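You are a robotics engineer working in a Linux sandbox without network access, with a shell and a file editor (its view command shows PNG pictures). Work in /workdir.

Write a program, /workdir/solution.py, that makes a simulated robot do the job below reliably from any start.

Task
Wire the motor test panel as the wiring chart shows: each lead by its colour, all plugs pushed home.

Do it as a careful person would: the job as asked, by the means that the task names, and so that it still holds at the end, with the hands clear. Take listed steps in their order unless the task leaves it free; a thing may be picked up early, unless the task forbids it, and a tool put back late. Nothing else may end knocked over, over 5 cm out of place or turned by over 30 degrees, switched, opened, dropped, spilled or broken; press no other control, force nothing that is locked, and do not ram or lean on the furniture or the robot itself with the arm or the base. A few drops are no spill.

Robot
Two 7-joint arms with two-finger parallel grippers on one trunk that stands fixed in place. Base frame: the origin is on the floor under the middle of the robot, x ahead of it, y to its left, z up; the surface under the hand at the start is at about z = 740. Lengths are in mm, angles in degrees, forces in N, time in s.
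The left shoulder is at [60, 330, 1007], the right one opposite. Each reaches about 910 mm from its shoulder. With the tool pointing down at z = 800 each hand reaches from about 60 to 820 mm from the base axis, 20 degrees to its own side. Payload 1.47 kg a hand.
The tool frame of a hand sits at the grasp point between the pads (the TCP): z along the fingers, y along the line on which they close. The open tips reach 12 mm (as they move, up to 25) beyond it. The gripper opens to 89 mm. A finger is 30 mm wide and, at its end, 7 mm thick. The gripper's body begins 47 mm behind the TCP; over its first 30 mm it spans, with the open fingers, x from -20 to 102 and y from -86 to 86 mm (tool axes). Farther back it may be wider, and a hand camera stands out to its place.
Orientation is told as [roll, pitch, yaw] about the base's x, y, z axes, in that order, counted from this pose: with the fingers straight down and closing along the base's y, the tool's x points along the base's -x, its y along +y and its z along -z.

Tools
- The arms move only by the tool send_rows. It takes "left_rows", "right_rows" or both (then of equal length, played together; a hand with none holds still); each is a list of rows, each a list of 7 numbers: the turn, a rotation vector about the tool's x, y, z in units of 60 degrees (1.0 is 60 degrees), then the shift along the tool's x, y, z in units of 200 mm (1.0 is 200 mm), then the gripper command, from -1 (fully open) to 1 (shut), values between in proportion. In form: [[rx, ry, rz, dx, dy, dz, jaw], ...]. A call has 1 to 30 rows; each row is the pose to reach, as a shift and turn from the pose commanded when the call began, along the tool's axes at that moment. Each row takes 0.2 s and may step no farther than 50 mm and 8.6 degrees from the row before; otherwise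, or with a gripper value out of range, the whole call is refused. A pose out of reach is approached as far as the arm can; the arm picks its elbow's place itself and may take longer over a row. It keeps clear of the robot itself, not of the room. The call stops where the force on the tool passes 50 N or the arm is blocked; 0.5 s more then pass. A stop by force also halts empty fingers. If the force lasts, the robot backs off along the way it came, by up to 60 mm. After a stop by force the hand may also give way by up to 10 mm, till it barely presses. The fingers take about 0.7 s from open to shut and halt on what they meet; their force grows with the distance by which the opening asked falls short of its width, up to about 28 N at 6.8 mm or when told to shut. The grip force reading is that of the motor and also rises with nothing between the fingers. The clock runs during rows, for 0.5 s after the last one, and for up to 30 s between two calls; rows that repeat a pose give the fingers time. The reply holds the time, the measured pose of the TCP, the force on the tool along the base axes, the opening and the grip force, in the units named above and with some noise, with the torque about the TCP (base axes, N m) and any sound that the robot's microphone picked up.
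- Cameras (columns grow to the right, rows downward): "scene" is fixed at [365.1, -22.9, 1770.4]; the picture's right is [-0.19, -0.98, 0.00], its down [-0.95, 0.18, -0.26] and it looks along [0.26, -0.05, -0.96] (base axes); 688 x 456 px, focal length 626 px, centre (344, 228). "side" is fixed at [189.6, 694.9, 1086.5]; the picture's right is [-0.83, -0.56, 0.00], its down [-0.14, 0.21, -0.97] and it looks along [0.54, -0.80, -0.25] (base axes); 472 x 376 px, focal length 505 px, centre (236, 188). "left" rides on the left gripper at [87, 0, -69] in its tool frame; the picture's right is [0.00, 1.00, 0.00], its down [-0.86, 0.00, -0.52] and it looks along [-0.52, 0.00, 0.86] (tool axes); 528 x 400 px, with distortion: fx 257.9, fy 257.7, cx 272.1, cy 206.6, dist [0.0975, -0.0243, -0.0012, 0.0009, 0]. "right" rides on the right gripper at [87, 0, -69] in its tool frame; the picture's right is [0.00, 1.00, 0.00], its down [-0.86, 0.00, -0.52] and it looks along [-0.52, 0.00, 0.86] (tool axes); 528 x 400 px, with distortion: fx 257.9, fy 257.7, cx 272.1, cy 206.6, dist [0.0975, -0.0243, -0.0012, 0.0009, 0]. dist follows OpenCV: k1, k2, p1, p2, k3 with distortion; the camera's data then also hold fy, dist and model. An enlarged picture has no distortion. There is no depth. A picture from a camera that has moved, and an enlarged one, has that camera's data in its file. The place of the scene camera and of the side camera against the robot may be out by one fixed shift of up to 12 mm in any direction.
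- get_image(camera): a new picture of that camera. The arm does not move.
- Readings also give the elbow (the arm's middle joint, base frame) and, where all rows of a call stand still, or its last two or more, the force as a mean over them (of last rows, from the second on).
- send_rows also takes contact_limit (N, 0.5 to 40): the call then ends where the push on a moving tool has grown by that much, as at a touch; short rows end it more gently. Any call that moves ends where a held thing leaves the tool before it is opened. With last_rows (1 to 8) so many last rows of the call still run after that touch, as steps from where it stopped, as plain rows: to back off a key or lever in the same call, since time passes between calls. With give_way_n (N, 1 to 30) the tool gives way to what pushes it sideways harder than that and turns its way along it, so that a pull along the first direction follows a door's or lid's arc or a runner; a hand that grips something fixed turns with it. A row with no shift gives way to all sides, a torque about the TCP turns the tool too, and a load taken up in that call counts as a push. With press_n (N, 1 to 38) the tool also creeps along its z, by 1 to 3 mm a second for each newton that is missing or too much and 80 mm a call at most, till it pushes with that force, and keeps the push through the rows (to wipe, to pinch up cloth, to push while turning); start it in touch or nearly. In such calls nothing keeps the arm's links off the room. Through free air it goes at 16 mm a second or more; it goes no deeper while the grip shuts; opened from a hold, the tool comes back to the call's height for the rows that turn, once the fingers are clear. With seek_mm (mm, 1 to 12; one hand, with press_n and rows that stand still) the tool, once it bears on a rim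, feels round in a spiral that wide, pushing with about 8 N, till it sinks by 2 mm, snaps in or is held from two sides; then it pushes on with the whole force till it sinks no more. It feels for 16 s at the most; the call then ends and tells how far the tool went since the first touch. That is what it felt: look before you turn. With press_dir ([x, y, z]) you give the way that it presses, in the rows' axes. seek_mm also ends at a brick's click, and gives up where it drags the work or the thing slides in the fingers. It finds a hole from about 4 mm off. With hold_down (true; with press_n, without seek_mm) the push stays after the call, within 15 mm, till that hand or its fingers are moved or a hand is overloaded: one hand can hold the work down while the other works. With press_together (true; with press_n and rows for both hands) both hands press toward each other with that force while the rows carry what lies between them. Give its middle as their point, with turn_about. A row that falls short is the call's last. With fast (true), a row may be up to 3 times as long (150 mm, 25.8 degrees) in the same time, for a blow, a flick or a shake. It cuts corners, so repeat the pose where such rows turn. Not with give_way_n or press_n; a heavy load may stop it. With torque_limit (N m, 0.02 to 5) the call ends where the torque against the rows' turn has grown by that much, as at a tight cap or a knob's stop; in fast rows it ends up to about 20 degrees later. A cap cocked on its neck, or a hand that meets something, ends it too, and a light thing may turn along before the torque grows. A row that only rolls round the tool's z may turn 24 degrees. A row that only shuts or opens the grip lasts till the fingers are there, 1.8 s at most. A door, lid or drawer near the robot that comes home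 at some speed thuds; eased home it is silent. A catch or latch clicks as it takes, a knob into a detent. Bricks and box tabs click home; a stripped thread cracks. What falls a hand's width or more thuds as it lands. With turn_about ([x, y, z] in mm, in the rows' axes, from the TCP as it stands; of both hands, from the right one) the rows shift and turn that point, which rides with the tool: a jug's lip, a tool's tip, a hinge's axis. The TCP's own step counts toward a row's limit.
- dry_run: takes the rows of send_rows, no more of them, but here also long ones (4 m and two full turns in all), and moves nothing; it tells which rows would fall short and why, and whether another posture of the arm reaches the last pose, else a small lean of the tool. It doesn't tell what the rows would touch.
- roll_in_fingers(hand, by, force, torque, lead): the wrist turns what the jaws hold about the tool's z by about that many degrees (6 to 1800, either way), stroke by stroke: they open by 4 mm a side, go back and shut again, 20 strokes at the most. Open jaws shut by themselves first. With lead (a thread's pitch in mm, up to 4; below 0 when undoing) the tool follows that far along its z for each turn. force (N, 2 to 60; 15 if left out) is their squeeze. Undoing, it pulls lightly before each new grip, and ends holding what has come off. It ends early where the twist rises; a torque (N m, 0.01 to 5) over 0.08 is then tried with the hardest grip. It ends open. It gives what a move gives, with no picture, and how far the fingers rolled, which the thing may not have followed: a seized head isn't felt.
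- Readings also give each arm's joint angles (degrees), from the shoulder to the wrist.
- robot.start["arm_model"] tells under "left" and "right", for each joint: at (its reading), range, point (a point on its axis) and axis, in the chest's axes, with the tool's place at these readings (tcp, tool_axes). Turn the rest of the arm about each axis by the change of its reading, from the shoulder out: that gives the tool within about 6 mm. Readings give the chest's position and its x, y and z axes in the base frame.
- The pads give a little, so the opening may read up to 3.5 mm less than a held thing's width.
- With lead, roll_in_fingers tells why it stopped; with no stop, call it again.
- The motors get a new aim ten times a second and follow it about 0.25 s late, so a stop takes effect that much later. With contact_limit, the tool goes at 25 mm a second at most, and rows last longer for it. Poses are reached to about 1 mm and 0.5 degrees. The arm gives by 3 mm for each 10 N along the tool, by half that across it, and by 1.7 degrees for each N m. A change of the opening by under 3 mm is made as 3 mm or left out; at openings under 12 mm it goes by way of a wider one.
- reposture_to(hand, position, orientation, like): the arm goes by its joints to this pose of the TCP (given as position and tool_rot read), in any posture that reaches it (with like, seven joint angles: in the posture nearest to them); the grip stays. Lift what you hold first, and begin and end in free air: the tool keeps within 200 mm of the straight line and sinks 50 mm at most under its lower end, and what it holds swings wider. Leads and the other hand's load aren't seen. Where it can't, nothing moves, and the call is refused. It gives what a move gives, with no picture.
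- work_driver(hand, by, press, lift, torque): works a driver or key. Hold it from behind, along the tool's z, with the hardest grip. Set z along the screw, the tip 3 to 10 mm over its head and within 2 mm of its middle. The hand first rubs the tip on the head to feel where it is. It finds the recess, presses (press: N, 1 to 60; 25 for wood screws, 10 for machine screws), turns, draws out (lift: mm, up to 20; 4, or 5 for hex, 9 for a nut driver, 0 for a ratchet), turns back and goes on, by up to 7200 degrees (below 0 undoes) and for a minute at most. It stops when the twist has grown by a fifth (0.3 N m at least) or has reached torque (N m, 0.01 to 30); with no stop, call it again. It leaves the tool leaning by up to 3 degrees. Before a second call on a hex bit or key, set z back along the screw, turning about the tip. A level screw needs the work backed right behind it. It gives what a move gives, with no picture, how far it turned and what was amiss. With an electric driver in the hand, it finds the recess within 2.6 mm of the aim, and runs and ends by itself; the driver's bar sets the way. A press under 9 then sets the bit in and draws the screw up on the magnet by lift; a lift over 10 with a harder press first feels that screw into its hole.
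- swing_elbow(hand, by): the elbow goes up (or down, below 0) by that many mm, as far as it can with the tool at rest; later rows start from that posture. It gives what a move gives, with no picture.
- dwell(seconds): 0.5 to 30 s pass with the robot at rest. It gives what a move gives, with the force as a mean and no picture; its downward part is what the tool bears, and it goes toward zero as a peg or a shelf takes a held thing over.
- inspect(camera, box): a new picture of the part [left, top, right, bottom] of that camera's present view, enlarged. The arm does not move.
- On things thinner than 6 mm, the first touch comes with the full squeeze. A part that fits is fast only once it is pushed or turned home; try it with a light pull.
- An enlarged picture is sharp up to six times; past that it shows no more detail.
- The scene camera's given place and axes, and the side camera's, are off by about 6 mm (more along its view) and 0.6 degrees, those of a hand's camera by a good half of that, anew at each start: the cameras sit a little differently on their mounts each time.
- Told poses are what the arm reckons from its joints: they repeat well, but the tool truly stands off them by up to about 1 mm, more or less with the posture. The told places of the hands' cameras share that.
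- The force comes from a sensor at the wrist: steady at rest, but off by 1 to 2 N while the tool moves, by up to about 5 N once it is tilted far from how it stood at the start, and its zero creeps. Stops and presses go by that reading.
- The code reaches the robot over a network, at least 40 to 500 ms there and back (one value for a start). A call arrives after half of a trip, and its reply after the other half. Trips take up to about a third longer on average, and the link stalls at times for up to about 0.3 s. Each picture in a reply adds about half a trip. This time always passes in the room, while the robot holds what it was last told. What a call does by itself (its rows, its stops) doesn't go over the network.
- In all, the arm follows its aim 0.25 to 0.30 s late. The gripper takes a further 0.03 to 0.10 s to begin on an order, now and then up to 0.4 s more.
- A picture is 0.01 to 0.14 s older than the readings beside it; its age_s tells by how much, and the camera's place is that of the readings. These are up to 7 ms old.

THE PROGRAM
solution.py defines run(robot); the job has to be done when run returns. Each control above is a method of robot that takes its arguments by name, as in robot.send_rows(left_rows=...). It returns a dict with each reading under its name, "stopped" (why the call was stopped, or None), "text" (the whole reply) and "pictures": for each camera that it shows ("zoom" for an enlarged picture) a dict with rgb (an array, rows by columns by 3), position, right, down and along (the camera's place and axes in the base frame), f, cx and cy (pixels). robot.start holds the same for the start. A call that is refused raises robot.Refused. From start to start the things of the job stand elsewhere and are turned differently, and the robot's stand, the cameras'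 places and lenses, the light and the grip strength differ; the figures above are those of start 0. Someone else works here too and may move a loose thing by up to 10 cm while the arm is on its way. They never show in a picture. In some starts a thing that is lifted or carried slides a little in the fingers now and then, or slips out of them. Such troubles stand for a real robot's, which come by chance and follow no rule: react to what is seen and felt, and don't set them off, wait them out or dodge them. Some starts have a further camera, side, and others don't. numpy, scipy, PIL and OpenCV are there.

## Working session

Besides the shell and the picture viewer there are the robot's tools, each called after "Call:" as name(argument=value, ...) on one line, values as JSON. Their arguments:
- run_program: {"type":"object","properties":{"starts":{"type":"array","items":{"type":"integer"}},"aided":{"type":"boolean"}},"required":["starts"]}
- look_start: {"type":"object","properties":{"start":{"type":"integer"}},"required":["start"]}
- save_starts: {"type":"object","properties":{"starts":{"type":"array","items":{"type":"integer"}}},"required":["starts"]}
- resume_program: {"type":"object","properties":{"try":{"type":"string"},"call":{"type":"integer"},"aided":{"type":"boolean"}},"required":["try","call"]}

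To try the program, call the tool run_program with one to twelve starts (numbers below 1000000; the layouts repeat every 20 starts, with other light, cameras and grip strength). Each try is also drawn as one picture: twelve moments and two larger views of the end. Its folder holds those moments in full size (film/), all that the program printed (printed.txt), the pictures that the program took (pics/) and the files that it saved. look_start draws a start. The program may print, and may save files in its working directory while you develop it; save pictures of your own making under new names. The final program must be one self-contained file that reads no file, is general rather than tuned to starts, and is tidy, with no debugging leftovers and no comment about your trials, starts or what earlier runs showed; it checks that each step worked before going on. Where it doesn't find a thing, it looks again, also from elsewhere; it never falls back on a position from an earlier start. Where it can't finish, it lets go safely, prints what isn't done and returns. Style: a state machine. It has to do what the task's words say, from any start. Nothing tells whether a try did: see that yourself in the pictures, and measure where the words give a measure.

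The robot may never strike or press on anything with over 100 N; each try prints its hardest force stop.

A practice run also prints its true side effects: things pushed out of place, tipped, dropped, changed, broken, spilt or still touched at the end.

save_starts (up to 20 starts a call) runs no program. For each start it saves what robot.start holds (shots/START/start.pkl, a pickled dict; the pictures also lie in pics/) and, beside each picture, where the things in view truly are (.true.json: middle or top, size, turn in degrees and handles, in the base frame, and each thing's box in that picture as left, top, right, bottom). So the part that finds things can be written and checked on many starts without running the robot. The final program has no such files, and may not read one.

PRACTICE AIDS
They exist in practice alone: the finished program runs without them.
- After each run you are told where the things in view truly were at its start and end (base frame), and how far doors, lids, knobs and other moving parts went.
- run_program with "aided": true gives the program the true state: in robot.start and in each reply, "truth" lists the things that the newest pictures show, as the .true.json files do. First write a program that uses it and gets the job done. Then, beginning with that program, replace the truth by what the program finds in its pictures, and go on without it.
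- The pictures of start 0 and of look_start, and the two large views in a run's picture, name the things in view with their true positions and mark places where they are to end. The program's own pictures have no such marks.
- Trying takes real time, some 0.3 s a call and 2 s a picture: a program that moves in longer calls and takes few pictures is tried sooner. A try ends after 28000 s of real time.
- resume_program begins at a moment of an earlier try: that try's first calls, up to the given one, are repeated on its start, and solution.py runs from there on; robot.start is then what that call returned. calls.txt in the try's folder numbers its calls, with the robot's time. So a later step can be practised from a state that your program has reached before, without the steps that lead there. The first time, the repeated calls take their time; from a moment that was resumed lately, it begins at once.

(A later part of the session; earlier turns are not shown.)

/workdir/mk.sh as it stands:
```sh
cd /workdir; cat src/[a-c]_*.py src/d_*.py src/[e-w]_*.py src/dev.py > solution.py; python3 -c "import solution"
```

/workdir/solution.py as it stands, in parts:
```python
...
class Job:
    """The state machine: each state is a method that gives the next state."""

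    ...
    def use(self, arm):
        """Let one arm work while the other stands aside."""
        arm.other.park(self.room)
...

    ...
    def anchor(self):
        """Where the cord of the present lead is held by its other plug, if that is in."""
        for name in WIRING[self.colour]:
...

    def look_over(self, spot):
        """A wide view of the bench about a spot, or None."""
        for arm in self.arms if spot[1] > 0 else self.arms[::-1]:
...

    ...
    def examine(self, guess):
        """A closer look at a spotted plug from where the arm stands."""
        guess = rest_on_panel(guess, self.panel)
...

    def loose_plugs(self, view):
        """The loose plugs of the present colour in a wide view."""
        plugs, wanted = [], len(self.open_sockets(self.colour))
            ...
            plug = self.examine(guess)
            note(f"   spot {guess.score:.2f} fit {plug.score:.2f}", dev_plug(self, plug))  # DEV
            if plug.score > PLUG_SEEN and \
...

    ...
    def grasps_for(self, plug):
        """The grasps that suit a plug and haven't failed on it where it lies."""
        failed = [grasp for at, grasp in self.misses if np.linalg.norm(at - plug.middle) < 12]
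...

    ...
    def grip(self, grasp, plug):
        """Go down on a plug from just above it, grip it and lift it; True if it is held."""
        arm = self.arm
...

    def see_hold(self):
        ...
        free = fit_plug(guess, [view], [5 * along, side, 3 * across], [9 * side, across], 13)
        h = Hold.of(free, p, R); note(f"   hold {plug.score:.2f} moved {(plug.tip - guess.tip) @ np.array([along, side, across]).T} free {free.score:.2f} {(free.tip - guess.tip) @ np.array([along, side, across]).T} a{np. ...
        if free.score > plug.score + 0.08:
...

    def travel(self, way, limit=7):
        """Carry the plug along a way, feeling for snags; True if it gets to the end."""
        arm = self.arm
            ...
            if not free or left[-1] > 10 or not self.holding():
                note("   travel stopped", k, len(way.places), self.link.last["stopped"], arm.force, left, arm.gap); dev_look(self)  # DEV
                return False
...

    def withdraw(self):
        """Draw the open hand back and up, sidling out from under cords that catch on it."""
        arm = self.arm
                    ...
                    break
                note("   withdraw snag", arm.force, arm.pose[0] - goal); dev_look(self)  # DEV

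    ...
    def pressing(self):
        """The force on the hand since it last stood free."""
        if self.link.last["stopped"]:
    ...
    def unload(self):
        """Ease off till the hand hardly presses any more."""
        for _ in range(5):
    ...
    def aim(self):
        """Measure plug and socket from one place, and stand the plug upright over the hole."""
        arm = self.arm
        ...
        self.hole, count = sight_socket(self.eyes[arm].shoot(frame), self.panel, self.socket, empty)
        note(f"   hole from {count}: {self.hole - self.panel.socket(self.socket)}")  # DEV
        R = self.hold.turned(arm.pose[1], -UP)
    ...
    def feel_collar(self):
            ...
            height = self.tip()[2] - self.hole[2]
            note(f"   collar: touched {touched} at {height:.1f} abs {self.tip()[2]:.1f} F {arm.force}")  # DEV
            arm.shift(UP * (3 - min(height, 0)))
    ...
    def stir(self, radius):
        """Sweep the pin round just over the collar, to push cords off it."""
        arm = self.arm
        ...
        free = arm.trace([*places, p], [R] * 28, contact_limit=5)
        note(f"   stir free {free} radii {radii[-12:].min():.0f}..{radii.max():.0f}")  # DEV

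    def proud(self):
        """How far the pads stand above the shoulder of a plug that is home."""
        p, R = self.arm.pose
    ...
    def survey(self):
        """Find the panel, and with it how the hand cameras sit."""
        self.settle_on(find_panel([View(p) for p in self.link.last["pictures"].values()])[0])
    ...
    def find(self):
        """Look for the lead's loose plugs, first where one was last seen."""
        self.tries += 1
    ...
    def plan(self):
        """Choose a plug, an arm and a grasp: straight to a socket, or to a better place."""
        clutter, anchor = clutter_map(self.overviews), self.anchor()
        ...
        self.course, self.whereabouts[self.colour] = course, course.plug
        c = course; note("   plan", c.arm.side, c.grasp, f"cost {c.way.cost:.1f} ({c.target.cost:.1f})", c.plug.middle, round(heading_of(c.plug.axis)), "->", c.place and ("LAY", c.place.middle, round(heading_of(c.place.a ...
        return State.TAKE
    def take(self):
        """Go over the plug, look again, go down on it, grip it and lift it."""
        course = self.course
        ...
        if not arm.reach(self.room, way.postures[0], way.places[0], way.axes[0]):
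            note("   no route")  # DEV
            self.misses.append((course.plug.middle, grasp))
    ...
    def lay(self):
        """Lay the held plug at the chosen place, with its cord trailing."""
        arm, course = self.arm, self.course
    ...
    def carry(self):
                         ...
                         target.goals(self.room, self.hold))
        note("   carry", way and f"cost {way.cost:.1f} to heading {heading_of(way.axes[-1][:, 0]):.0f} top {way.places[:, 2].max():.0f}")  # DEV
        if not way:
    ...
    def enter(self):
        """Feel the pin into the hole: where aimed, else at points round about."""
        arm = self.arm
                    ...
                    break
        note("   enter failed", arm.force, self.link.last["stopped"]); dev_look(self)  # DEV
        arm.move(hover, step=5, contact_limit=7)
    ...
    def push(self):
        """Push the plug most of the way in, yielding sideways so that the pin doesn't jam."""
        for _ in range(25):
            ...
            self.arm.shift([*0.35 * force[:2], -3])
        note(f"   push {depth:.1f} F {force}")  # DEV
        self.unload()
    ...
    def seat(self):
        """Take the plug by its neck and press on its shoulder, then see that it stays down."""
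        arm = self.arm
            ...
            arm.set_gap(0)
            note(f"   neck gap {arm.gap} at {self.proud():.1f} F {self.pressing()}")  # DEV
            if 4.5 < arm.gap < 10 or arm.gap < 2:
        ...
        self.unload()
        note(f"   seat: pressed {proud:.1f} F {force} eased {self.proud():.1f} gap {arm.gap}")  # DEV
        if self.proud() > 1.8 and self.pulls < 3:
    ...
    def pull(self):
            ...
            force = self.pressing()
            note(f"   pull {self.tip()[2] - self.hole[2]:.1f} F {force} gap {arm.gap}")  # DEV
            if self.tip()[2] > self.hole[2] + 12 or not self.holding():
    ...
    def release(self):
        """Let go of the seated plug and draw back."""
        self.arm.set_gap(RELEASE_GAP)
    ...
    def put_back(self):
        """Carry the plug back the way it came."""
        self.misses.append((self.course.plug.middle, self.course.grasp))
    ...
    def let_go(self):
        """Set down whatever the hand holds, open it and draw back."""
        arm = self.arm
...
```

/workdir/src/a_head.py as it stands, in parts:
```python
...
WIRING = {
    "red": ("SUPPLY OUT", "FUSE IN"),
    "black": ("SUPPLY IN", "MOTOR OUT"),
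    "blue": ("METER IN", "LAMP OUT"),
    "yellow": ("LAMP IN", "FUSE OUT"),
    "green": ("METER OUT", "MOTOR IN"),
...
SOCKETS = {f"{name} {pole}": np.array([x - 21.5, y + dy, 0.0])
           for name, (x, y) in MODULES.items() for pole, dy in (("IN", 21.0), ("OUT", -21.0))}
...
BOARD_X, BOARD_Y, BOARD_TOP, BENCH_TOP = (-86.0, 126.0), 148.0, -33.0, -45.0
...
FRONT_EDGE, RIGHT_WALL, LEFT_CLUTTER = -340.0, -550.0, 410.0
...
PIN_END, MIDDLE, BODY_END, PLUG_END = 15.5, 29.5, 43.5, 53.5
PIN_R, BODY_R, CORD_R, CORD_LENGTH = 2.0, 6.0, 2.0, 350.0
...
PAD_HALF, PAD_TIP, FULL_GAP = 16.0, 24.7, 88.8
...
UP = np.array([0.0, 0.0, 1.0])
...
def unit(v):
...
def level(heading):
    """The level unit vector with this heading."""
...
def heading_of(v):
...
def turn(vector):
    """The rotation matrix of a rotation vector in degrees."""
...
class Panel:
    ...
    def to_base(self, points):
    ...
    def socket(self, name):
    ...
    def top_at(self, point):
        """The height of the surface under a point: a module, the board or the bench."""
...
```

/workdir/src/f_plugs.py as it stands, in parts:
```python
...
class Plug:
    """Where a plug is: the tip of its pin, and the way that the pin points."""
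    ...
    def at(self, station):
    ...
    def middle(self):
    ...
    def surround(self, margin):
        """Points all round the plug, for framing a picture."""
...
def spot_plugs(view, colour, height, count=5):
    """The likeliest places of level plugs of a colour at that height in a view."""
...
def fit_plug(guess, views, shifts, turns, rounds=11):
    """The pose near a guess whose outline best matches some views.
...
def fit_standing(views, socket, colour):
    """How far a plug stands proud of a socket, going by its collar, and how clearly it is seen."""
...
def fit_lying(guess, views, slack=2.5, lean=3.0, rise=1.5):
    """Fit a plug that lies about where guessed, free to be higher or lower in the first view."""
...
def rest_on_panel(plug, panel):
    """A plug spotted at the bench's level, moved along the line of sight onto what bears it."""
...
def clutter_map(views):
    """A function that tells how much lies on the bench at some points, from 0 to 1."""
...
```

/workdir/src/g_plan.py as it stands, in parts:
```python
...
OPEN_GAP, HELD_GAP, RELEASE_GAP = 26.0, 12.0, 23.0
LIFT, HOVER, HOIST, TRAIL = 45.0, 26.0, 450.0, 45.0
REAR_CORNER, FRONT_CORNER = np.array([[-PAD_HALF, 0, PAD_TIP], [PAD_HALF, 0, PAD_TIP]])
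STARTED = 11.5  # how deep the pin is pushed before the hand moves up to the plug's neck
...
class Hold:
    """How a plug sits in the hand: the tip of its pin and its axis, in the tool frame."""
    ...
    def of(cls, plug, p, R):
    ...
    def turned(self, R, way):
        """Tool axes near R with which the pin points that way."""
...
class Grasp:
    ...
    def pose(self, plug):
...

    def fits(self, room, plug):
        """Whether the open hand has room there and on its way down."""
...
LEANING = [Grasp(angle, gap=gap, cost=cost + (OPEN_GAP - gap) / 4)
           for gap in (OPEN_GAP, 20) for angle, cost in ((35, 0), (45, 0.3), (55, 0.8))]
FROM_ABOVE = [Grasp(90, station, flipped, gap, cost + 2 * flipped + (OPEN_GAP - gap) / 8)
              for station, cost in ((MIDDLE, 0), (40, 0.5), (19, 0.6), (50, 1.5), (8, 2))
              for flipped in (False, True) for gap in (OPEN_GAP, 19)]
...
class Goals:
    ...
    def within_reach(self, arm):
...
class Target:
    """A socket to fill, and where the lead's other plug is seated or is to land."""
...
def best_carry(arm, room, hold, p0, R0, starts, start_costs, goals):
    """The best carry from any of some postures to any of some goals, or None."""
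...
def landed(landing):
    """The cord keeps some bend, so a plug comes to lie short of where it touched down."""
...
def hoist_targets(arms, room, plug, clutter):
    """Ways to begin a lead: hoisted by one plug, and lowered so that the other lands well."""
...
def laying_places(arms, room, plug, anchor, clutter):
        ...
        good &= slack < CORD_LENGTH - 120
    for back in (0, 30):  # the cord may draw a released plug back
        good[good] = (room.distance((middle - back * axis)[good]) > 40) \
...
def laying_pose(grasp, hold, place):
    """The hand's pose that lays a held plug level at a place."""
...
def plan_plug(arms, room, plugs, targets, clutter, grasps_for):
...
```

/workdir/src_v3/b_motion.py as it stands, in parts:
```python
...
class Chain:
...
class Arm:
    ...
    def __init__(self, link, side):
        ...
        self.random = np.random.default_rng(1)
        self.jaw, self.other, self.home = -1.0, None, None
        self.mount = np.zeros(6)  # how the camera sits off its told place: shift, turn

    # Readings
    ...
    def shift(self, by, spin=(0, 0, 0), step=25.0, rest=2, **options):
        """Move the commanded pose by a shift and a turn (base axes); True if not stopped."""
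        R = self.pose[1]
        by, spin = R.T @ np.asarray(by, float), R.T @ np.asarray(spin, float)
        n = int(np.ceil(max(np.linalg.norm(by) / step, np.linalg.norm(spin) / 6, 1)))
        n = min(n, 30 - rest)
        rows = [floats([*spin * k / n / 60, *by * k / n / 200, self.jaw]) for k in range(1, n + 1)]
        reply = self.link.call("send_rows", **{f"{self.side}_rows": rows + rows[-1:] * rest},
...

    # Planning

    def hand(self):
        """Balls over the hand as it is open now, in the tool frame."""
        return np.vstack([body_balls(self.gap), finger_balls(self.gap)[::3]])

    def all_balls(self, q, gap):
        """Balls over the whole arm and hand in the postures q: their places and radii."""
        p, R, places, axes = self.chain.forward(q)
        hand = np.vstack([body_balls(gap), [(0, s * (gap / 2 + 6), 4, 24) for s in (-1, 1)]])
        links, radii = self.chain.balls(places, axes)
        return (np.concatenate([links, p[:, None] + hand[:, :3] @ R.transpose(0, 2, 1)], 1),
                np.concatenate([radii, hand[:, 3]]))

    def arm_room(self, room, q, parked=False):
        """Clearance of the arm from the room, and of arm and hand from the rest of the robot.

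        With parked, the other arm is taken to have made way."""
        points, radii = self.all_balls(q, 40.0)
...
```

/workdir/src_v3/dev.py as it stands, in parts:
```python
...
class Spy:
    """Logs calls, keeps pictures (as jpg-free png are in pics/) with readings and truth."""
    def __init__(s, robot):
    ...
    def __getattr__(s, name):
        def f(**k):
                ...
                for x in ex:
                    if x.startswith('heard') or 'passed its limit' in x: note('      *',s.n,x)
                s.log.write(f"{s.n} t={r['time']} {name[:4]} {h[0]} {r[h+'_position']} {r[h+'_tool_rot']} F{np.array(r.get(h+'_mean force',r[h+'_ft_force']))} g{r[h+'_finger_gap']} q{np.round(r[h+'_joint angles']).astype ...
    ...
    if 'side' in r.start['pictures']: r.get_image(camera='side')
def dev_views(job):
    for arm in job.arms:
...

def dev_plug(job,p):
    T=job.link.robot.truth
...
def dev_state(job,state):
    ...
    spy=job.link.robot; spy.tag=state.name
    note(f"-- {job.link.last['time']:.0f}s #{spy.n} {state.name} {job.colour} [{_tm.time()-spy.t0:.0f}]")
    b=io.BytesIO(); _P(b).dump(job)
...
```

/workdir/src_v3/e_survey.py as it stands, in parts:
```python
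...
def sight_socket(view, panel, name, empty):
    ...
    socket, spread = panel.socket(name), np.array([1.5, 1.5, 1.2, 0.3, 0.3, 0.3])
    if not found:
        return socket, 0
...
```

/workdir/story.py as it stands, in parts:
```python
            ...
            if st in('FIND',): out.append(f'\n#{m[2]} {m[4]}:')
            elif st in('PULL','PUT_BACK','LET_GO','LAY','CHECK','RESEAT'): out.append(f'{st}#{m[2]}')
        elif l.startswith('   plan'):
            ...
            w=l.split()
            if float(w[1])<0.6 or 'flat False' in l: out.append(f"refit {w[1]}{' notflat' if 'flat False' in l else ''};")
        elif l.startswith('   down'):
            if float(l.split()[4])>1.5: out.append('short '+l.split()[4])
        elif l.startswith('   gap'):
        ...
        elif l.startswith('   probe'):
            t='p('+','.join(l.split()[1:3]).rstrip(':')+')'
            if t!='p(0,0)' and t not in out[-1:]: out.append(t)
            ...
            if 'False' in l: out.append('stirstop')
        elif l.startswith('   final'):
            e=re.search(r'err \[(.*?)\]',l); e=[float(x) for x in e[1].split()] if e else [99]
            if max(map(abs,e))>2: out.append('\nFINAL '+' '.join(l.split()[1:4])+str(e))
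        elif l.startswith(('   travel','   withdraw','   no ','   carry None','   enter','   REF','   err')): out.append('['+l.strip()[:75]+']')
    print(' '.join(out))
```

```bash
cd /workdir && python3 - <<'EOF'
def sub(f,a,b):
    s=open(f).read(); assert s.count(a)==1,(f,a,s.count(a)); open(f,'w').write(s.replace(a,b))
f='src/b_motion.py'
sub(f,'''        self.jaw, self.other, self.home = -1.0, None, None
''','''        self.jaw, self.other, self.home = -1.0, None, None
        self.room = None  # what its straight moves keep clear of, once that is known
''')
sub(f,'''        """Move the commanded pose by a shift and a turn (base axes); True if not stopped."""
        R = self.pose[1]
''','''        """Move the commanded pose by a shift and a turn (base axes); True if not stopped."""
        p, R = self.pose
        if self.room and np.linalg.norm(by) + 4 * np.linalg.norm(spin) > 25 \\
                and not len(self.foresee([p + by], [turn(spin) @ R])):
            return False
''')
sub(f,'''    # Planning

    def hand(self):''','''    # Planning

    def foresee(self, places, axes):
        """The postures that straight moves through some poses lead to, as far as they are free."""
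        (p, R), q, postures = self.pose, self.joints, []
        margin = min(22, self.arm_room(self.room, q)[0] - 2)
        for goal, goal_axes in zip(places, axes):
            spin = Rotation.from_matrix(goal_axes @ R.T).as_rotvec(degrees=True)
            n = int(np.ceil(max(np.linalg.norm(goal - p) / 18, np.linalg.norm(spin) / 5, 1)))
            for share in np.arange(1, n + 1) / n:
                q, reached = self.chain.solve(p + (goal - p) * share, turn(spin * share) @ R, q, 4)
                if not reached[0] or self.arm_room(self.room, q)[0] < margin:
                    return np.reshape(postures, (-1, 7))
            p, R = goal, goal_axes
            postures.append(q[0])
        return np.array(postures)

    def hand(self):''')
EOF
cat > src/h_job.py <<'EOF'
# ---------------------------------------------------------------- the job

class State(Enum):
    SURVEY = auto()
    LOOK_ROUND = auto()
    CHOOSE = auto()
    FIND = auto()
    PLAN = auto()
    TAKE = auto()
    LAY = auto()
    CARRY = auto()
    ENTER = auto()
    PUSH = auto()
    SEAT = auto()
    PULL = auto()
    RELEASE = auto()
    PUT_BACK = auto()
    LET_GO = auto()
    CHECK = auto()
    RETAKE = auto()
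    FINISH = auto()
    DONE = auto()


LOOKOUTS = [(-100, -250), (-100, 250), (-190, 0), (70, -330), (70, 330), (-10, 0),
            (-200, -380), (-200, 380)]
PROBES = [(0, 0), (2.6, 0), (-2.6, 0), (5.2, 0), (-5.2, 0), (1.3, 2), (-1.3, -2), (-1.3, 2),
          (1.3, -2), (3.9, 2), (-3.9, -2), (3.9, -2), (-3.9, 2)]
PANEL_SEEN, PLUG_SEEN = 0.3, 0.55
SHOULDER = BODY_END - PIN_END + 0.7  # the pads' height on a plug that is home
TRIES, ROUNDS = 8, 3  # how often a plug is tried in a row, and how many such rounds it gets
PRESSES, ERRANDS = 3, 80  # how often a seated plug is pressed again; the most errands in all


@dataclass(eq=False)
class Lead:
    """What is known of a lead, and how it has gone with it."""
    colour: str
    whereabouts: np.ndarray = None  # where a loose plug of it was last seen or expected
    tries: int = 0  # since a plug of it last went in
    snags: int = 0
    restarts: int = 0
    misses: list = field(default_factory=list)  # the places and grasps that failed


class Job:
    """The state machine: each state is a method that gives the next state."""

    def __init__(self, robot):
        self.link = Link(robot)
        self.arms = [Arm(self.link, "left"), Arm(self.link, "right")]
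        self.arms[0].other, self.arms[1].other = self.arms[::-1]
        self.eyes = {arm: Eye(arm) for arm in self.arms}
        self.random = np.random.default_rng(2)
        self.pictures = list(robot.start["pictures"].values())
        self.panel = self.room = None
        self.leads = [Lead(colour) for colour in WIRING]
        self.filled = set()  # the sockets with a plug in them
        self.unsure = set()  # those of them whose plug isn't known to be home
        self.presses = dict.fromkeys(SOCKETS, 0)
        self.errands, self.checked, self.doubt = 0, False, False
        self.overviews, self.plugs, self.targets = [], [], []
        self.lead = self.socket = self.arm = self.course = self.hold = self.way_back = None
        self.hole = self.hover = self.idle_force = self.body_grip = None
        self.pulls, self.restarting = 0, False

    def run(self, state=State.SURVEY):
        while state is not State.DONE:
            dev_state(self, state)  # DEV
            try:
                state = getattr(self, state.name.lower())()
            except Exception as fault:
                dev_fault()  # DEV
                print(f"{state.name} failed: {fault!r}")
                state = self.after_fault(state)

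    def after_fault(self, state):
        """The state that ends a failed one safely."""
        self.doubt = True
        if state is State.FINISH:
            return State.DONE
        if state in (State.SURVEY, State.LOOK_ROUND):
            return State.LOOK_ROUND
        if state in (State.CHOOSE, State.FIND, State.PLAN, State.CHECK, State.LET_GO):
            return State.CHOOSE
        return State.LET_GO

    # Helpers: what is known

    def settle_on(self, panel):
        self.panel, self.room = panel, Room(panel, sorted(self.filled))
        for arm in self.arms:
            arm.room, arm.chain.wall = self.room, panel.to_base([0, RIGHT_WALL, 0])[1]

    def mark(self, socket, filled, home=True):
        """Note whether a plug stands in a socket, and whether it is known to be home."""
        (self.filled.add if filled else self.filled.discard)(socket)
        (self.unsure.add if filled and not home else self.unsure.discard)(socket)
        self.settle_on(self.panel)

    def open_sockets(self, lead):
        return [name for name in WIRING[lead.colour] if name not in self.filled]

    def anchor(self):
        """Where the cord of the present lead is held by its other plug, if that is in."""
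        for name in WIRING[self.lead.colour]:
            if name in self.filled:
                return self.panel.socket(name) + UP * (PLUG_END - PIN_END)
        return None

    def miss(self):
        """Note that the planned grasp has failed on the plug where it lay."""
        if self.course:
            self.lead.misses.append((self.course.plug.middle, self.course.grasp))

    def grasps_for(self, plug):
        """The grasps that suit a plug and haven't failed on it where it lies."""
        failed = [(grasp.angle, grasp.station) for at, grasp in self.lead.misses
                  if np.linalg.norm(at - plug.middle) < 12]
        return [grasp for grasp in LEANING * (-30 < plug.pitch < 20) + FROM_ABOVE
                if (grasp.angle, grasp.station) not in failed]

    # Helpers: looking

    def use(self, arm):
        """Let one arm work while the other stands aside."""
        arm.other.park(self.room)
        self.arm = arm
        return self.eyes[arm]

    def arms_near(self, point):
        return self.arms if point[1] > 0 else self.arms[::-1]

    def wide_view(self, arm, spot, distance, **ways):
        """A wide view of a spot by that arm's camera, or None."""
        eye = self.use(arm)
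        if not arm.look_at(self.room, spot, distance, **ways):
            return None
        if arm.gap < 80:
            arm.set_gap(FULL_GAP)
        return eye.overview()

    def look_over(self, spot):
        """A wide view of the bench about a spot, or None."""
        for arm in self.arms_near(spot):
            view = self.wide_view(arm, spot, 345, slants=(0, 12, 25))
            if view:
                return view
        return None

    def look_twice(self, guess, roll):
        """Two enlarged pictures of a plug; between them the hand rolls about the plug's axis."""
        arm, eye = self.arm, self.eyes[self.arm]
        views = [eye.shoot(guess.surround(24))]
        p, R = arm.pose
        for share in (1, -1, 0.6, -0.6):
            spin = turn(share * roll * unit(guess.axis * [1, 1, 0]))
            place, axes = guess.middle + spin @ (p - guess.middle), spin @ R
            if self.room.ball_room(place[None], axes[None], arm.hand())[0] > 10 \
                    and len(arm.foresee([place], [axes])):
                arm.move(place, axes, contact_limit=5)
                views.append(eye.shoot(guess.surround(24)))
                arm.move(p, R, contact_limit=5, rest=0)
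                break
        return views

    def bedded(self, plug):
        return plug.bedded(self.panel.top_at(plug.at(PIN_END + 5)))

    def examine(self, guess):
        """A closer look at a spotted plug from where the arm stands."""
        guess = rest_on_panel(guess, self.panel)
        view = self.eyes[self.arm].shoot(guess.surround(22))
        if self.anchor() is None and self.room.distance(guess.at([0, MIDDLE, PLUG_END])).min() > 10:
            return self.bedded(fit_lying(guess, [view], 3, 3, 1))
        plug = fit_lying(guess, [view], 3, 10, 4)
        if plug.score < PLUG_SEEN - 0.12:
            return plug
        return self.bedded(fit_lying(plug, self.look_twice(plug, 14), 2, 14, 10))

    def loose_plugs(self, view):
        """The loose plugs of the present colour in a wide view."""
        plugs, wanted = [], len(self.open_sockets(self.lead))
        for guess in spot_plugs(view, self.lead.colour, self.panel.bench + BODY_R, 6):
            if len(plugs) == wanted or guess.score < 0.35:
                break
            plug = self.examine(guess)
            note(f"   spot {guess.score:.2f} fit {plug.score:.2f}", dev_plug(self, plug))  # DEV
            if plug.score > PLUG_SEEN and \
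                    all(np.linalg.norm(plug.middle - other.middle) > 8 for other in plugs):
                plugs.append(plug)
        return plugs

    # Helpers: holding and carrying

    def holding(self):
        return self.arm.jaw > 0.9 and 9.5 < self.arm.gap < 14.5

    def feel_ground(self, grasp, plug):
        """Touch the surface beside a plug with the pads; gives the plug, set to what was felt."""
        arm = self.arm
        p, R = grasp.pose(plug)
        corner = p + R @ REAR_CORNER
        top = max(self.panel.top_at(corner + side * R[:, 1]) for side in (-16, 16))
        if corner[2] - top < 10:
            touched = not arm.move(p - UP * (corner[2] - top + 3.5), R, step=1.2,
                                   contact_limit=3, rest=0)
            p, R = arm.pose
            felt = (p + R @ REAR_CORNER)[2] + 0.2
            note(f"   ground: touched {touched} off {felt - top:.1f} nominal {corner[2] - top:.1f}")  # DEV
            if touched and abs(felt - top) < 2.2:
                plug = plug.bedded(felt)
            if touched:
                arm.shift(UP * max(0.8, grasp.pose(plug)[0][2] - p[2]))
                return plug
        arm.move(*grasp.pose(plug), step=1.2, contact_limit=3)
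        return plug

    def grip(self, grasp, plug):
        """Go down on a plug from just above it, grip it and lift it; True if it is held."""
        arm = self.arm
        if grasp.leaning:
            plug = self.feel_ground(grasp, plug)
        elif not arm.move(*grasp.pose(plug), step=1.2, contact_limit=3, rest=0):
            arm.shift(UP * 0.5)
        short = arm.pose[0][2] - grasp.pose(plug)[0][2]
        note(f"   down: short {short:.1f} off {arm.pose[0] - grasp.pose(plug)[0]}")  # DEV
        if short > (4.5 if grasp.leaning else 3.3):
            return False
        arm.set_gap(0)
        self.hold = Hold.of(plug, *arm.pose)
        self.hold.tip[1] = self.hold.axis[1] = 0
        note("   gap", arm.gap)  # DEV
        return 10.3 < arm.gap < (12.9 if grasp.leaning else 14) \
            and arm.shift(UP * LIFT, step=5, contact_limit=self.snag_limit()) \
            and self.holding() and self.see_hold() > 0.35

    def see_hold(self):
        """Measure how the plug sits in the hand, if it is clearly seen; gives how clearly."""
        p, R = self.arm.pose
        guess = self.hold.plug(self.lead.colour, p, R)
        view = self.eyes[self.arm].shoot(guess.surround(14))
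        along, side = guess.axis, R[:, 1]
        across = np.cross(along, side)
        plug = fit_plug(guess, [view], [3 * along, side, 0.15 * across], [0.3 * side, across], 13)
        free = fit_plug(guess, [view], [5 * along, side, 3 * across], [9 * side, across], 13)
        h = Hold.of(free, p, R); note(f"   hold {plug.score:.2f} moved {(plug.tip - guess.tip) @ np.array([along, side, across]).T} free {free.score:.2f} {(free.tip - guess.tip) @ np.array([along, side, across]).T} a{np.degrees(np.arctan2(h.axis[0], h.axis[2])):.0f}", dev_plug(self, plug))  # DEV
        if free.score > max(plug.score + 0.08, 0.65):
            plug = free
        if plug.score > 0.6:
            self.hold = Hold.of(plug, p, R)
        return plug.score

    def snag_limit(self):
        """The pull on the cord at which a carry is given up."""
        return min(7 + 2 * self.lead.snags, 11)

    def travel(self, way):
        """Carry the plug along a way, feeling for snags; True if it gets to the end."""
        arm, k, span = self.arm, 1, 4
        self.way_back = way.part([0])
        while k < len(way.places):
            part = way.part(slice(k, k + span))
            arm.line_up(self.room, part.places, part.axes, part.postures[-1])
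            ahead = arm.foresee(part.places, part.axes)
            if len(ahead) == len(part.places) and np.abs(ahead[-1] - part.postures[-1]).max() < 0.5:
                free = arm.trace(part.places, part.axes, contact_limit=self.snag_limit())
            elif span > 1:
                note("   travel: shorter", k, span)  # DEV
                span //= 2
                continue
            else:
                note("   travel: by joints", k)  # DEV
                free = np.abs(part.postures[0] - arm.joints).max() < 0.9 \
                    and arm.repose(part.postures[0], part.places[0], part.axes[0])
            left = np.linalg.norm(part.places - arm.pose[0], axis=1)
            self.way_back = way.part(np.arange(k + left.argmin(), -1, -1))
            if not free or left[-1] > 10 or not self.holding():
                note("   travel stopped", k, len(way.places), self.link.last["stopped"], arm.force, left, arm.gap); dev_look(self)  # DEV
                return False
            k, span = k + span, min(2 * span, 4)
        return True

    def withdraw(self):
        """Draw the open hand back and up, sidling out from under cords that catch on it."""
        arm = self.arm
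        p, R = arm.pose
        goals = [p - 25 * R[:, 2], p - 70 * R[:, 2] + 75 * UP]
        if self.room.ball_room(np.array(goals), np.array([R, R]), body_balls(arm.gap)).min() < 3 \
                or len(arm.foresee(goals, [R, R])) < 2:
            goals = [p + 75 * UP]
        for goal in goals:
            for side in (0, 0, 20, -40, 60, -80):
                if side:
                    arm.shift(side * R[:, 1] - 15 * R[:, 2] * [1, 1, 0], step=5, contact_limit=4)
                if arm.move(goal, step=5, contact_limit=4) or not self.link.last["stopped"]:
                    break
                note("   withdraw snag", arm.force, arm.pose[0] - goal); dev_look(self)  # DEV

    # Helpers: at the socket

    def tip(self):
        p, R = self.arm.pose
        return p + R @ self.hold.tip

    def put_tip(self, target):
        for _ in range(3):
            self.arm.shift(target - self.tip(), step=4)
            if np.linalg.norm(target - self.tip()) < 0.45:
                break

    def pressing(self):
        """The force on the hand since it last stood free."""
        if self.link.last["stopped"]:
            self.arm.shift(np.zeros(3))
        return self.arm.force - self.idle_force

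    def unload(self):
        """Ease off till the hand hardly presses any more."""
        for _ in range(5):
            force = self.pressing()
            if force[2] < 3:
                break
            self.arm.shift([*0.3 * force[:2], min(0.5 * force[2], 8)], step=6)

    def aim(self):
        """Measure plug and socket from one place, and stand the plug upright over the hole."""
        arm = self.arm
        self.see_hold()
        empty = [name for name in SOCKETS if name not in self.filled
                 and np.linalg.norm(SOCKETS[name] - SOCKETS[self.socket]) < 125]
        frame = np.array([self.panel.socket(name) for name in empty])[:, None] \
            + 16 * level(np.arange(0.0, 360.0, 90.0))
        self.hole, count = sight_socket(self.eyes[arm].shoot(frame), self.panel, self.socket, empty)
        note(f"   hole from {count}: {self.hole - self.panel.socket(self.socket)}")  # DEV
        R = self.hold.turned(arm.pose[1], -UP)
        return arm.move(self.hole + UP * 10 - R @ self.hold.tip, R, step=5, contact_limit=7)

    def feel_collar(self):
        """Find how high the pin stands over the socket by touching the collar beside the hole."""
        arm, heights = self.arm, []
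        for side in np.outer([4.5, -4.5], arm.pose[1][:, 1]):
            arm.shift(self.hole + side + UP * 8 - self.tip(), step=4)
            touched = not arm.shift(-UP * 16, step=1.1, contact_limit=2.5)
            height = self.tip()[2] - self.hole[2]
            note(f"   collar: touched {touched} at {height:.1f} abs {self.tip()[2]:.1f} F {arm.force}")  # DEV
            arm.shift(UP * (3 - min(height, 0)))
            if touched and abs(height) < 2:
                heights = [height]
                break
            heights += [height] * touched
        if heights:
            height = min(heights)  # a cord on the collar makes it seem higher
            self.hole[2] += np.clip(height, -1, 1)
            self.hold.tip += self.hold.axis * (height - np.clip(height, -1, 1))

    def stir(self, radius):
        """Sweep the pin round just over the collar, to push cords off it."""
        arm = self.arm
        self.put_tip(self.hole + UP * 1.0)
        p, R = arm.pose
        steps = np.arange(1, 28)
        ways = level(heading_of(R[:, 1]) + 30.0 * steps)
        radii = np.interp(steps, [0, 1, 14], [0, 3, radius])
        balls = np.vstack([finger_balls(HELD_GAP), body_balls(HELD_GAP), self.hold.balls()[1:]])
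        for _ in range(12):
            places = p + ways * radii[:, None]
            radii[self.room.ball_room(places, np.tile(R, (27, 1, 1)), balls) < 1.5] *= 0.85
        free = arm.trace([*places, p], [R] * 28, contact_limit=5)
        note(f"   stir free {free} radii {radii[-12:].min():.0f}..{radii.max():.0f}")  # DEV

    def probe(self, offset):
        """Try the pin at an offset from the aim; True if it goes into the hole."""
        arm = self.arm
        self.put_tip(self.hole + offset + UP * 2)
        self.idle_force = arm.force
        arm.shift(-UP * 5, step=1.25, contact_limit=4)
        for _ in range(8):
            force, sunk = self.pressing(), self.hole[2] - self.tip()[2]
            note(f"   probe {offset @ unit(arm.pose[1][:, 0] * [1, 1, 0]):.1f} {offset @ arm.pose[1][:, 1]:.1f}: at {self.tip() - self.hole} F {force}")  # DEV
            if sunk > 4.6:
                return True
            spare = (13 if sunk > 2.2 else 7) - force[2]
            if spare < 0:
                break
            arm.shift([*0.3 * force[:2], -np.clip(0.7 * spare + 1, 1, 3)], step=4)
        self.eyes[arm].shoot(self.hole + 14 * np.vstack([np.eye(3), -np.eye(3)]))  # DEV
        self.unload()
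        arm.shift(UP * (self.hole[2] + 2 - self.tip()[2]))
        return False

    def proud(self):
        """How far the pads stand above the shoulder of a plug that is home."""
        p, R = self.arm.pose
        return (p + R @ FRONT_CORNER)[2] - self.hole[2] - SHOULDER

    # States

    def survey(self):
        """Find the panel, and with it how the hand cameras sit."""
        panel, match = find_panel([View(picture) for picture in self.pictures])
        if match < PANEL_SEEN:
            return State.LOOK_ROUND
        self.settle_on(panel)
        sightings = []
        corners = panel.to_base([[x, y, 0] for x in (-70, 70) for y in (-135, 135)])
        for arm in self.arms:
            eye = self.use(arm)
            for distance, headings, slants in ((310, (60, 90, 120), (0, 10, 25)),
                                               (225, (150, 180, 210), (50, 40)),
                                               (270, (-120, -90, -60), (0, 10, 25)),
                                               (270, (0, 30, -30), (-25, -15))):
                if arm.look_at(self.room, panel.origin, distance,
                               arm.sign * np.array(headings), slants):
                    view = eye.shoot(corners)
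                    found = find_collars(view, panel, SOCKETS, 20)
                    sightings += [(view, found)] * (len(found) > 3)
        if any(sum(view.side == arm.side for view, _ in sightings) < 2 for arm in self.arms):
            return State.LOOK_ROUND
        panel, mounts, misfit = adjust(panel, sightings)
        note("   panel", panel.pose, mounts, round(misfit, 2), [len(s[1]) for s in sightings])  # DEV
        if misfit > 1:
            return State.LOOK_ROUND
        self.settle_on(panel)
        for arm in self.arms:
            arm.mount = mounts[arm.side]
        views = [self.look_over(panel.to_base([*spot, BENCH_TOP])) for spot in LOOKOUTS[:2]]
        for lead in self.leads:
            plugs = [plug for view in views if view
                     for plug in spot_plugs(view, lead.colour, panel.bench + BODY_R, 1)
                     if plug.score > 0.45]
            if plugs:
                lead.whereabouts = max(plugs, key=lambda plug: plug.score).at(PLUG_END)
        return State.CHOOSE

    def look_round(self):
        """Move the hands a little, and take new pictures to find the panel in."""
        self.errands += 1
        if self.errands > 4:
            return State.FINISH
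        for arm in self.arms:
            arm.shift([-15, 25 * arm.sign, 25], -20 * arm.sign * UP, contact_limit=6)
        self.pictures = [self.link.robot.get_image(camera=name)["pictures"][name]
                         for name in self.link.robot.start["pictures"]]
        return State.SURVEY

    def choose(self):
        """Pick the next errand: check the panel, press a plug home, or go on with a lead."""
        self.errands += 1
        self.course, self.restarting = None, False
        leads = [lead for lead in self.leads
                 if self.open_sockets(lead) and lead.tries < TRIES * ROUNDS]
        pressable = [name for name in sorted(self.unsure) if self.presses[name] < PRESSES]
        if self.errands > ERRANDS:
            return State.FINISH
        if not self.checked and (self.doubt or "pop" in self.link.heard or not leads + pressable):
            return State.CHECK
        if pressable:
            self.socket = pressable[0]
            self.presses[self.socket] += 1
            self.lead = next(lead for lead in self.leads if self.socket in WIRING[lead.colour])
            return State.RETAKE
        if not leads:
            return State.FINISH
        self.lead = lead = min(leads, key=lambda lead: (
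            lead.tries // TRIES, len(self.open_sockets(lead)), lead is not self.lead))
        lead.tries += 1
        if self.anchor() is not None and lead.tries > 5 * (lead.restarts + 1):
            self.socket = next(name for name in WIRING[lead.colour] if name in self.filled)
            self.restarting, lead.restarts = True, lead.restarts + 1
            return State.RETAKE
        return State.FIND

    def find(self):
        """Look for the lead's loose plugs, first where one was last seen."""
        spots = [self.panel.to_base([x, y, BENCH_TOP]) for x, y in LOOKOUTS]
        last = self.lead.whereabouts
        if last is not None:
            spots.sort(key=lambda spot: np.linalg.norm(spot - last))
            spots.insert(self.lead.tries % 3 == 0, np.array([*last[:2], self.panel.bench]))
        self.overviews = []
        for spot in spots:
            view = self.look_over(spot)
            self.overviews += [view] if view else []
            self.plugs = self.loose_plugs(view) if view else []
            if self.plugs:
                return State.PLAN
        note("   not found"); dev_look(self)  # DEV
        self.lead.tries += 2
        self.doubt = True
        return State.CHOOSE

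    def targets_for(self, plug):
        """The ways to go on with the lead from that plug, best first."""
        lead, anchor = self.lead, self.anchor()
        targets = [Target(name, anchor, cost=0 if anchor is not None else 12 - 6 * lead.snags)
                   for name in self.open_sockets(lead)]
        if anchor is None:
            targets += hoist_targets(self.arms, self.room, plug, clutter_map(self.overviews))
        for target in targets:
            target.cost += self.random.uniform(0, 2 * len(lead.misses))
        return sorted(targets, key=lambda target: target.cost)

    def plan(self):
        """Choose a plug, an arm and a grasp: straight to a socket, or to a better place."""
        self.targets = self.targets_for(self.plugs[0])
        self.course = plan_plug(self.arms, self.room, self.plugs, self.targets,
                                clutter_map(self.overviews), self.grasps_for)
        if not self.course:
            note("   no plan"); dev_look(self)  # DEV
            self.lead.tries += 1
            return State.CHOOSE
        self.targets.sort(key=lambda target: target is not self.course.target)
        self.lead.whereabouts = self.course.plug.at(PLUG_END)
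        c = self.course; note("   plan", c.arm.side, c.grasp, f"cost {c.way.cost:.1f} ({c.target.cost:.1f})", c.plug.middle, round(heading_of(c.plug.axis)), "->", c.place and ("LAY", c.place.middle, round(heading_of(c.place.axis))), c.target.socket, c.target.landing and (c.target.landing.middle, round(heading_of(c.target.landing.axis))))  # DEV
        return State.TAKE

    def take(self):
        """Go over the plug, look again, go down on it, grip it and lift it."""
        course = self.course
        arm, grasp, way = course.arm, course.grasp, course.way
        self.use(arm)
        arm.set_gap(grasp.gap)
        if not arm.reach(self.room, way.postures[0], way.places[0], way.axes[0]):
            note("   no route")  # DEV
            self.miss()
            arm.park(self.room)
            return State.CHOOSE
        seen = fit_lying(course.plug, self.look_twice(course.plug, 22), 3, 9, 5)
        plug = self.bedded(seen)
        note(f"   refit {plug.score:.2f} moved {plug.middle - course.plug.middle} pitch {course.plug.pitch:.0f} {plug.pitch:.0f} bed {plug.middle[2] - seen.middle[2]:.1f} views {len(plug.views)}", dev_plug(self, plug))  # DEV
        if plug.score < PLUG_SEEN - 0.1:
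            if self.lead.tries > 1:
                self.miss()
            return State.CHOOSE
        if np.linalg.norm(plug.tip - course.plug.tip) > 15 or plug.axis @ course.plug.axis < 0.98 \
                or not grasp.fits(self.room, plug):
            self.lead.tries += 1
            self.plugs = [plug]
            return State.PLAN if self.lead.tries % TRIES else State.CHOOSE
        p, R = grasp.pose(plug)
        self.checked = False
        if arm.move(p + UP * LIFT, R, contact_limit=5, rest=0) \
                and arm.move(p + UP * 7, R, contact_limit=4, step=4) and self.grip(grasp, plug):
            return State.LAY if course.place else State.CARRY
        dev_look(self)  # DEV
        self.miss()
        return State.LET_GO

    def lay(self):
        """Lay the held plug at the chosen place, with its cord trailing."""
        arm, course = self.arm, self.course
        if not self.travel(course.way):
            return State.PUT_BACK
        p, R = laying_pose(course.grasp, self.hold, course.place)
        arm.move(p + UP * 7, R, step=5, contact_limit=5)
        return State.LET_GO

    def carry(self):
        """Swing the held plug upright and bring it over a socket."""
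        arm = self.arm
        for target in self.targets:
            way = best_carry(arm, self.room, self.hold, *arm.pose, arm.joints[None], np.zeros(1),
                             target.goals(self.room, self.hold).within_reach(arm))
            note("   carry", way and f"cost {way.cost:.1f} to heading {heading_of(way.axes[-1][:, 0]):.0f} top {way.places[:, 2].max():.0f}")  # DEV
            if way and way.cost < 20:
                break
        else:
            self.miss()
            return State.LET_GO
        if not self.travel(way):
            return State.PUT_BACK
        if target.landing:
            self.lead.whereabouts = landed(target.landing).middle
        self.socket, self.hover, self.pulls = target.socket, arm.pose[0], 0
        return State.ENTER

    def enter(self):
        """Feel the pin into the hole: where aimed, else at points round about."""
        arm = self.arm
        if self.aim():
            self.feel_collar()
            self.stir(11 + 9 * self.pulls)
            ways = np.array([unit(arm.pose[1][:, 0] * [1, 1, 0]), arm.pose[1][:, 1]])
            for offset in PROBES @ ways:
                if self.holding() and self.probe(offset):
                    return State.PUSH
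        note("   enter failed", arm.force, self.link.last["stopped"]); dev_look(self)  # DEV
        self.doubt |= not self.holding()
        arm.move(self.hover, step=5, contact_limit=7)
        return State.PUT_BACK

    def push(self):
        """Push the plug most of the way in, yielding sideways so that the pin doesn't jam."""
        for _ in range(25):
            force, depth = self.pressing(), self.hole[2] - self.tip()[2]
            if force[2] > 19 or depth > STARTED:
                break
            self.arm.shift([*0.35 * force[:2], -3])
        note(f"   push {depth:.1f} F {force}")  # DEV
        self.unload()
        return State.SEAT

    def seat(self):
        """Take the plug by its neck and press on its shoulder, then see that it stays down."""
        arm = self.arm
        p, R = arm.pose
        self.body_grip = p - self.tip() * UP
        neck = self.tip() + UP * (BODY_END + 4.5)
        arm.set_gap(RELEASE_GAP)
        arm.move(neck - R @ FRONT_CORNER, step=5)
        for _ in range(4):
            arm.set_gap(0)
            note(f"   neck gap {arm.gap} at {self.proud():.1f} F {self.pressing()}")  # DEV
            if 4.5 < arm.gap < 10 or arm.gap < 2:
                break
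            step = 4 if arm.gap > 10 else -3.5
            arm.set_gap(RELEASE_GAP)
            arm.shift(UP * step)
        if not 2 < arm.gap < 10:
            dev_look(self)  # DEV
            self.doubt = True
            return State.LET_GO
        lowest = self.proud()
        for _ in range(30):
            force, proud = self.pressing(), self.proud()
            if force[2] > (25 if proud < 1.2 else 36) or not -4 < proud < lowest + 3:
                break
            lowest = min(lowest, proud)
            arm.shift([*0.35 * force[:2], -3.5 if force[2] < 22 else -2.2], step=2)
        self.unload()
        note(f"   seat: pressed {proud:.1f} F {force} eased {self.proud():.1f} gap {arm.gap}")  # DEV
        if self.proud() > 1.8 and self.pulls < 3:
            self.eyes[arm].shoot(self.hole + 22 * np.vstack([np.eye(3), -np.eye(3)]))  # DEV
            self.body_grip += UP * (self.hole[2] - PIN_END + min(self.proud(), 8))
            return State.PULL
        self.mark(self.socket, True, home=force[2] > 20 and abs(self.proud() + 0.5) < 2.3)
        return State.RELEASE

    def pull(self):
        """Draw the plug out again: to clear its socket once more, or to lay its lead anew."""
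        arm = self.arm
        self.pulls += 1
        self.mark(self.socket, False)
        arm.set_gap(RELEASE_GAP)
        arm.move(self.body_grip, step=4, contact_limit=5)
        arm.set_gap(0)
        for _ in range(30):
            force = self.pressing()
            note(f"   pull {self.tip()[2] - self.hole[2]:.1f} F {force} gap {arm.gap}")  # DEV
            if self.tip()[2] > self.hole[2] + 12 or not self.holding():
                break
            arm.shift([*0.35 * force[:2], 3.5])
        self.link.heard = ""
        if not self.holding():
            arm.set_gap(RELEASE_GAP)
            arm.move(self.body_grip, step=4, contact_limit=5)
            return State.SEAT
        arm.move(self.hover, step=5, contact_limit=7)
        if not self.restarting:
            return State.ENTER
        self.restarting, self.lead.snags, self.lead.misses = False, 0, []
        self.targets = self.targets_for(self.hold.plug(self.lead.colour, *arm.pose))
        return State.CARRY

    def release(self):
        """Let go of the seated plug and draw back."""
        if self.course or self.lead.tries > 5 * self.lead.restarts:
            self.lead.tries, self.lead.misses = 0, []
        self.arm.set_gap(RELEASE_GAP)
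        self.withdraw()
        self.link.robot.get_image(camera="scene")  # DEV
        note("   released", dev_plug(self, Plug(self.lead.colour, self.hole - UP * PIN_END, -UP)))  # DEV
        return State.CHOOSE

    def put_back(self):
        """Carry the plug back the way it came."""
        self.miss()
        self.lead.snags += bool(self.link.last["stopped"])
        if self.holding() and self.way_back:
            self.travel(self.way_back)
        return State.LET_GO

    def let_go(self):
        """Set down whatever the hand holds, open it and draw back."""
        arm = self.arm
        if self.holding():
            drop = self.tip()[2] - self.panel.bench - BODY_R
            if drop < 12 or arm.shift(-UP * (drop - 7), step=4, contact_limit=3):
                arm.shift(-UP * (self.tip()[2] - self.panel.bench - 3), step=1.5, contact_limit=2.5)
            note("   let go", dev_plug(self, self.hold.plug(self.lead.colour, *arm.pose)))  # DEV
        self.lead.whereabouts = arm.pose[0]
        arm.set_gap(OPEN_GAP)
        self.withdraw()
        return State.CHOOSE

    def check(self):
        """Look at every socket from several sides: is its plug there, and is it home?"""
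        self.checked, self.doubt, self.link.heard = True, False, ""
        views = [self.wide_view(arm, self.panel.origin + UP * 10, 260,
                                headings=arm.sign * np.array(headings), slants=slants)
                 for arm in (self.arm, self.arm.other)
                 for headings, slants in (((150, 165), (55, 45)), ((95, 110, 125), (50, 40)))]
        views = [view for view in views if view]
        for lead in self.leads if len(views) > 1 else ():
            for name in WIRING[lead.colour]:
                proud, match = fit_standing(views, self.panel.socket(name), lead.colour)
                there = match > (0.39 if lead.colour == "black" else 0.24)
                note(f"   check {lead.colour} {name} was {name in self.filled} proud {proud} match {match:.2f}", dev_plug(self, Plug(lead.colour, self.panel.socket(name) - UP * PIN_END, -UP)))  # DEV
                felt_home = name in self.filled - self.unsure
                self.mark(name, there, home=felt_home and (proud < 2.4 or self.presses[name] > 1))
        return State.CHOOSE

    def retake(self):
        """Bring the open fingers round a plug that stands in its socket."""
        room = Room(self.panel, sorted(self.filled - {self.socket}))
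        self.hole, self.way_back, self.pulls = self.panel.socket(self.socket), None, 0
        tip = self.hole + UP * ((0 if self.restarting else 3) - PIN_END)
        for grasp in LEANING[:3]:
            self.hold = grasp.usual_hold()
            goals = Target(self.socket).goals(room, self.hold)
            beside = tip - goals.axes @ self.hold.tip - 50 * goals.axes[..., 2] + 55 * UP
            costs = goals.costs + self.random.uniform(0, self.presses[self.socket], len(beside))
            for arm in self.arms_near(self.hole) if len(beside) else ():
                self.use(arm)
                arm.set_gap(RELEASE_GAP)
                if arm.go(self.room, beside, goals.axes, costs):
                    self.checked, self.idle_force, R = False, arm.force, arm.pose[1]
                    self.body_grip = tip - R @ self.hold.tip
                    self.hover = self.body_grip + UP * (HOVER + 30)
                    if arm.move(self.body_grip - 30 * R[:, 2], step=5, contact_limit=5) \
                            and arm.move(self.body_grip + UP * 2, step=3, contact_limit=5):
                        return State.PULL if self.restarting else State.SEAT
                    note("   retake blocked", arm.force); dev_look(self)  # DEV
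                    self.withdraw()
                    return State.CHOOSE
        note("   no retake")  # DEV
        return State.CHOOSE

    def finish(self):
        """Say what isn't done, and take the hands clear."""
        for lead in self.leads:
            for name in WIRING[lead.colour]:
                if name not in self.filled:
                    print(f"Not done: the {lead.colour} lead is not plugged into {name}.")
                elif name in self.unsure:
                    print(f"Not done: the {lead.colour} plug in {name} may not be home.")
        for arm in self.arms if self.room else ():
            arm.park(self.room)
        dev_final(self)  # DEV
        return State.DONE


def run(robot):
    return dev_run(robot)  # DEV
    Job(robot).run()
EOF
python3 - <<'EOF'
def sub(f,a,b):
    s=open(f).read(); assert s.count(a)==1,(f,a,s.count(a)); open(f,'w').write(s.replace(a,b))
sub('/workdir/src/g_plan.py','''    def fits(self, room, plug):''','''    def usual_hold(self):
        plug = Plug("", np.zeros(3), level(0.0))
        return Hold.of(plug, *self.pose(plug))

    def fits(self, room, plug):''')
f='/workdir/src/dev.py'
s=open(f).read()
a=s.index('def dev_views'); b=s.index('def dev_plug')
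s=s[:a]+'''def dev_final(job):
    job.link.robot.get_image(camera='scene')
    for c,ns in WIRING.items():
        for n in ns: note('   final',c,n,dev_plug(job,Plug(c,job.panel.socket(n)-UP*PIN_END,-UP)))
def dev_fault():
    import traceback; note('   err',traceback.format_exc())

'''+s[b:]
s=s.replace("{state.name} {job.colour}","{state.name} {job.lead and job.lead.colour}").replace("""                    if x.startswith('heard') or 'passed its limit' in x: note""","""                    if x.startswith('heard') or 'passed its limit' in x or 'leant' in x or 'blocked' in x: note""")
open(f,'w').write(s)
EOF
sh mk.sh; grep -n "passed its" src/dev.py | cut -c1-200
```

```text
31:                    if x.startswith('heard') or 'passed its limit' in x or 'leant' in x or 'blocked' in x: note('      *',s.n,x)
```

```bash
cd /workdir && python3 - <<'EOF'
def sub(f,a,b):
    s=open(f).read(); assert s.count(a)==1,(f,a,s.count(a)); open(f,'w').write(s.replace(a,b))
f='src/h_job.py'
sub(f,'''        if self.course or self.lead.tries > 5 * self.lead.restarts:
            self.lead.tries, self.lead.misses = 0, []
''','''        self.lead.tries, self.lead.misses = 0, []
''')
sub(f,'if way and way.cost < 20:','if way:')
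sub(f,'tip = self.hole + UP * ((0 if self.restarting else 3) - PIN_END)','tip = self.hole + UP * (3 - PIN_END)')
sub(f,'arm.move(self.body_grip + UP * 2, step=3','arm.move(self.body_grip, step=3')
sub(f,'''        self.checked, self.doubt, self.link.heard = True, False, ""
''','''        popped = "pop" in self.link.heard
        self.checked, self.doubt, self.link.heard = True, False, ""
''')
sub(f,'''                there = match > (0.39 if lead.colour == "black" else 0.24)
''','''                felt_home = name in self.filled - self.unsure
                there = match + 0.07 * (felt_home and not popped) \\
                    > (0.39 if lead.colour == "black" else 0.24)
''')
sub(f,'''                felt_home = name in self.filled - self.unsure
                self.mark(name, there''','''                self.mark(name, there''')
f='story.py'
sub(f,"'CHECK','RESEAT')","'CHECK','RETAKE','LOOK_ROUND','FINISH')")
sub(f,"""if float(w[1])<0.6 or 'flat False' in l: out.append(f"refit {w[1]}{' notflat' if 'flat False' in l else ''};")""",
"""pp=re.search(r'pitch (\\S+) (\\S+)',l)
            if float(w[1])<0.6: out.append(f"refit {w[1]};")
            if pp and abs(float(pp[2]))>3: out.append(f"p{pp[1]}/{pp[2]}")
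            if 'views 1' in l: out.append('mono')""")
sub(f,"if float(l.split()[4])>1.5: out.append('short '+l.split()[4])","if float(l.split()[2])>1.5: out.append('short '+l.split()[2])")
sub(f,"""t='p('+','.join(l.split()[1:3]).rstrip(':')+')'""","""t='p('+','.join('%.0f'%(round(float(x.rstrip(':')))+0) for x in l.split()[1:3])+')'""")
sub(f,"""        elif l.startswith('   final'):""","""        elif l.startswith('   check'):
            w=l.split()
            if w[5]=='False' or float(w[7])>2.3 or float(w[9])<0.33: out.append('('+' '.join(w[2:4]+w[5:10:2])+')')
        elif l.startswith('   final'):""")
sub(f,"'   REF','   err')","'   REF','   err','   not','   retake')")
EOF
sh mk.sh
```

```text
(no output)
```

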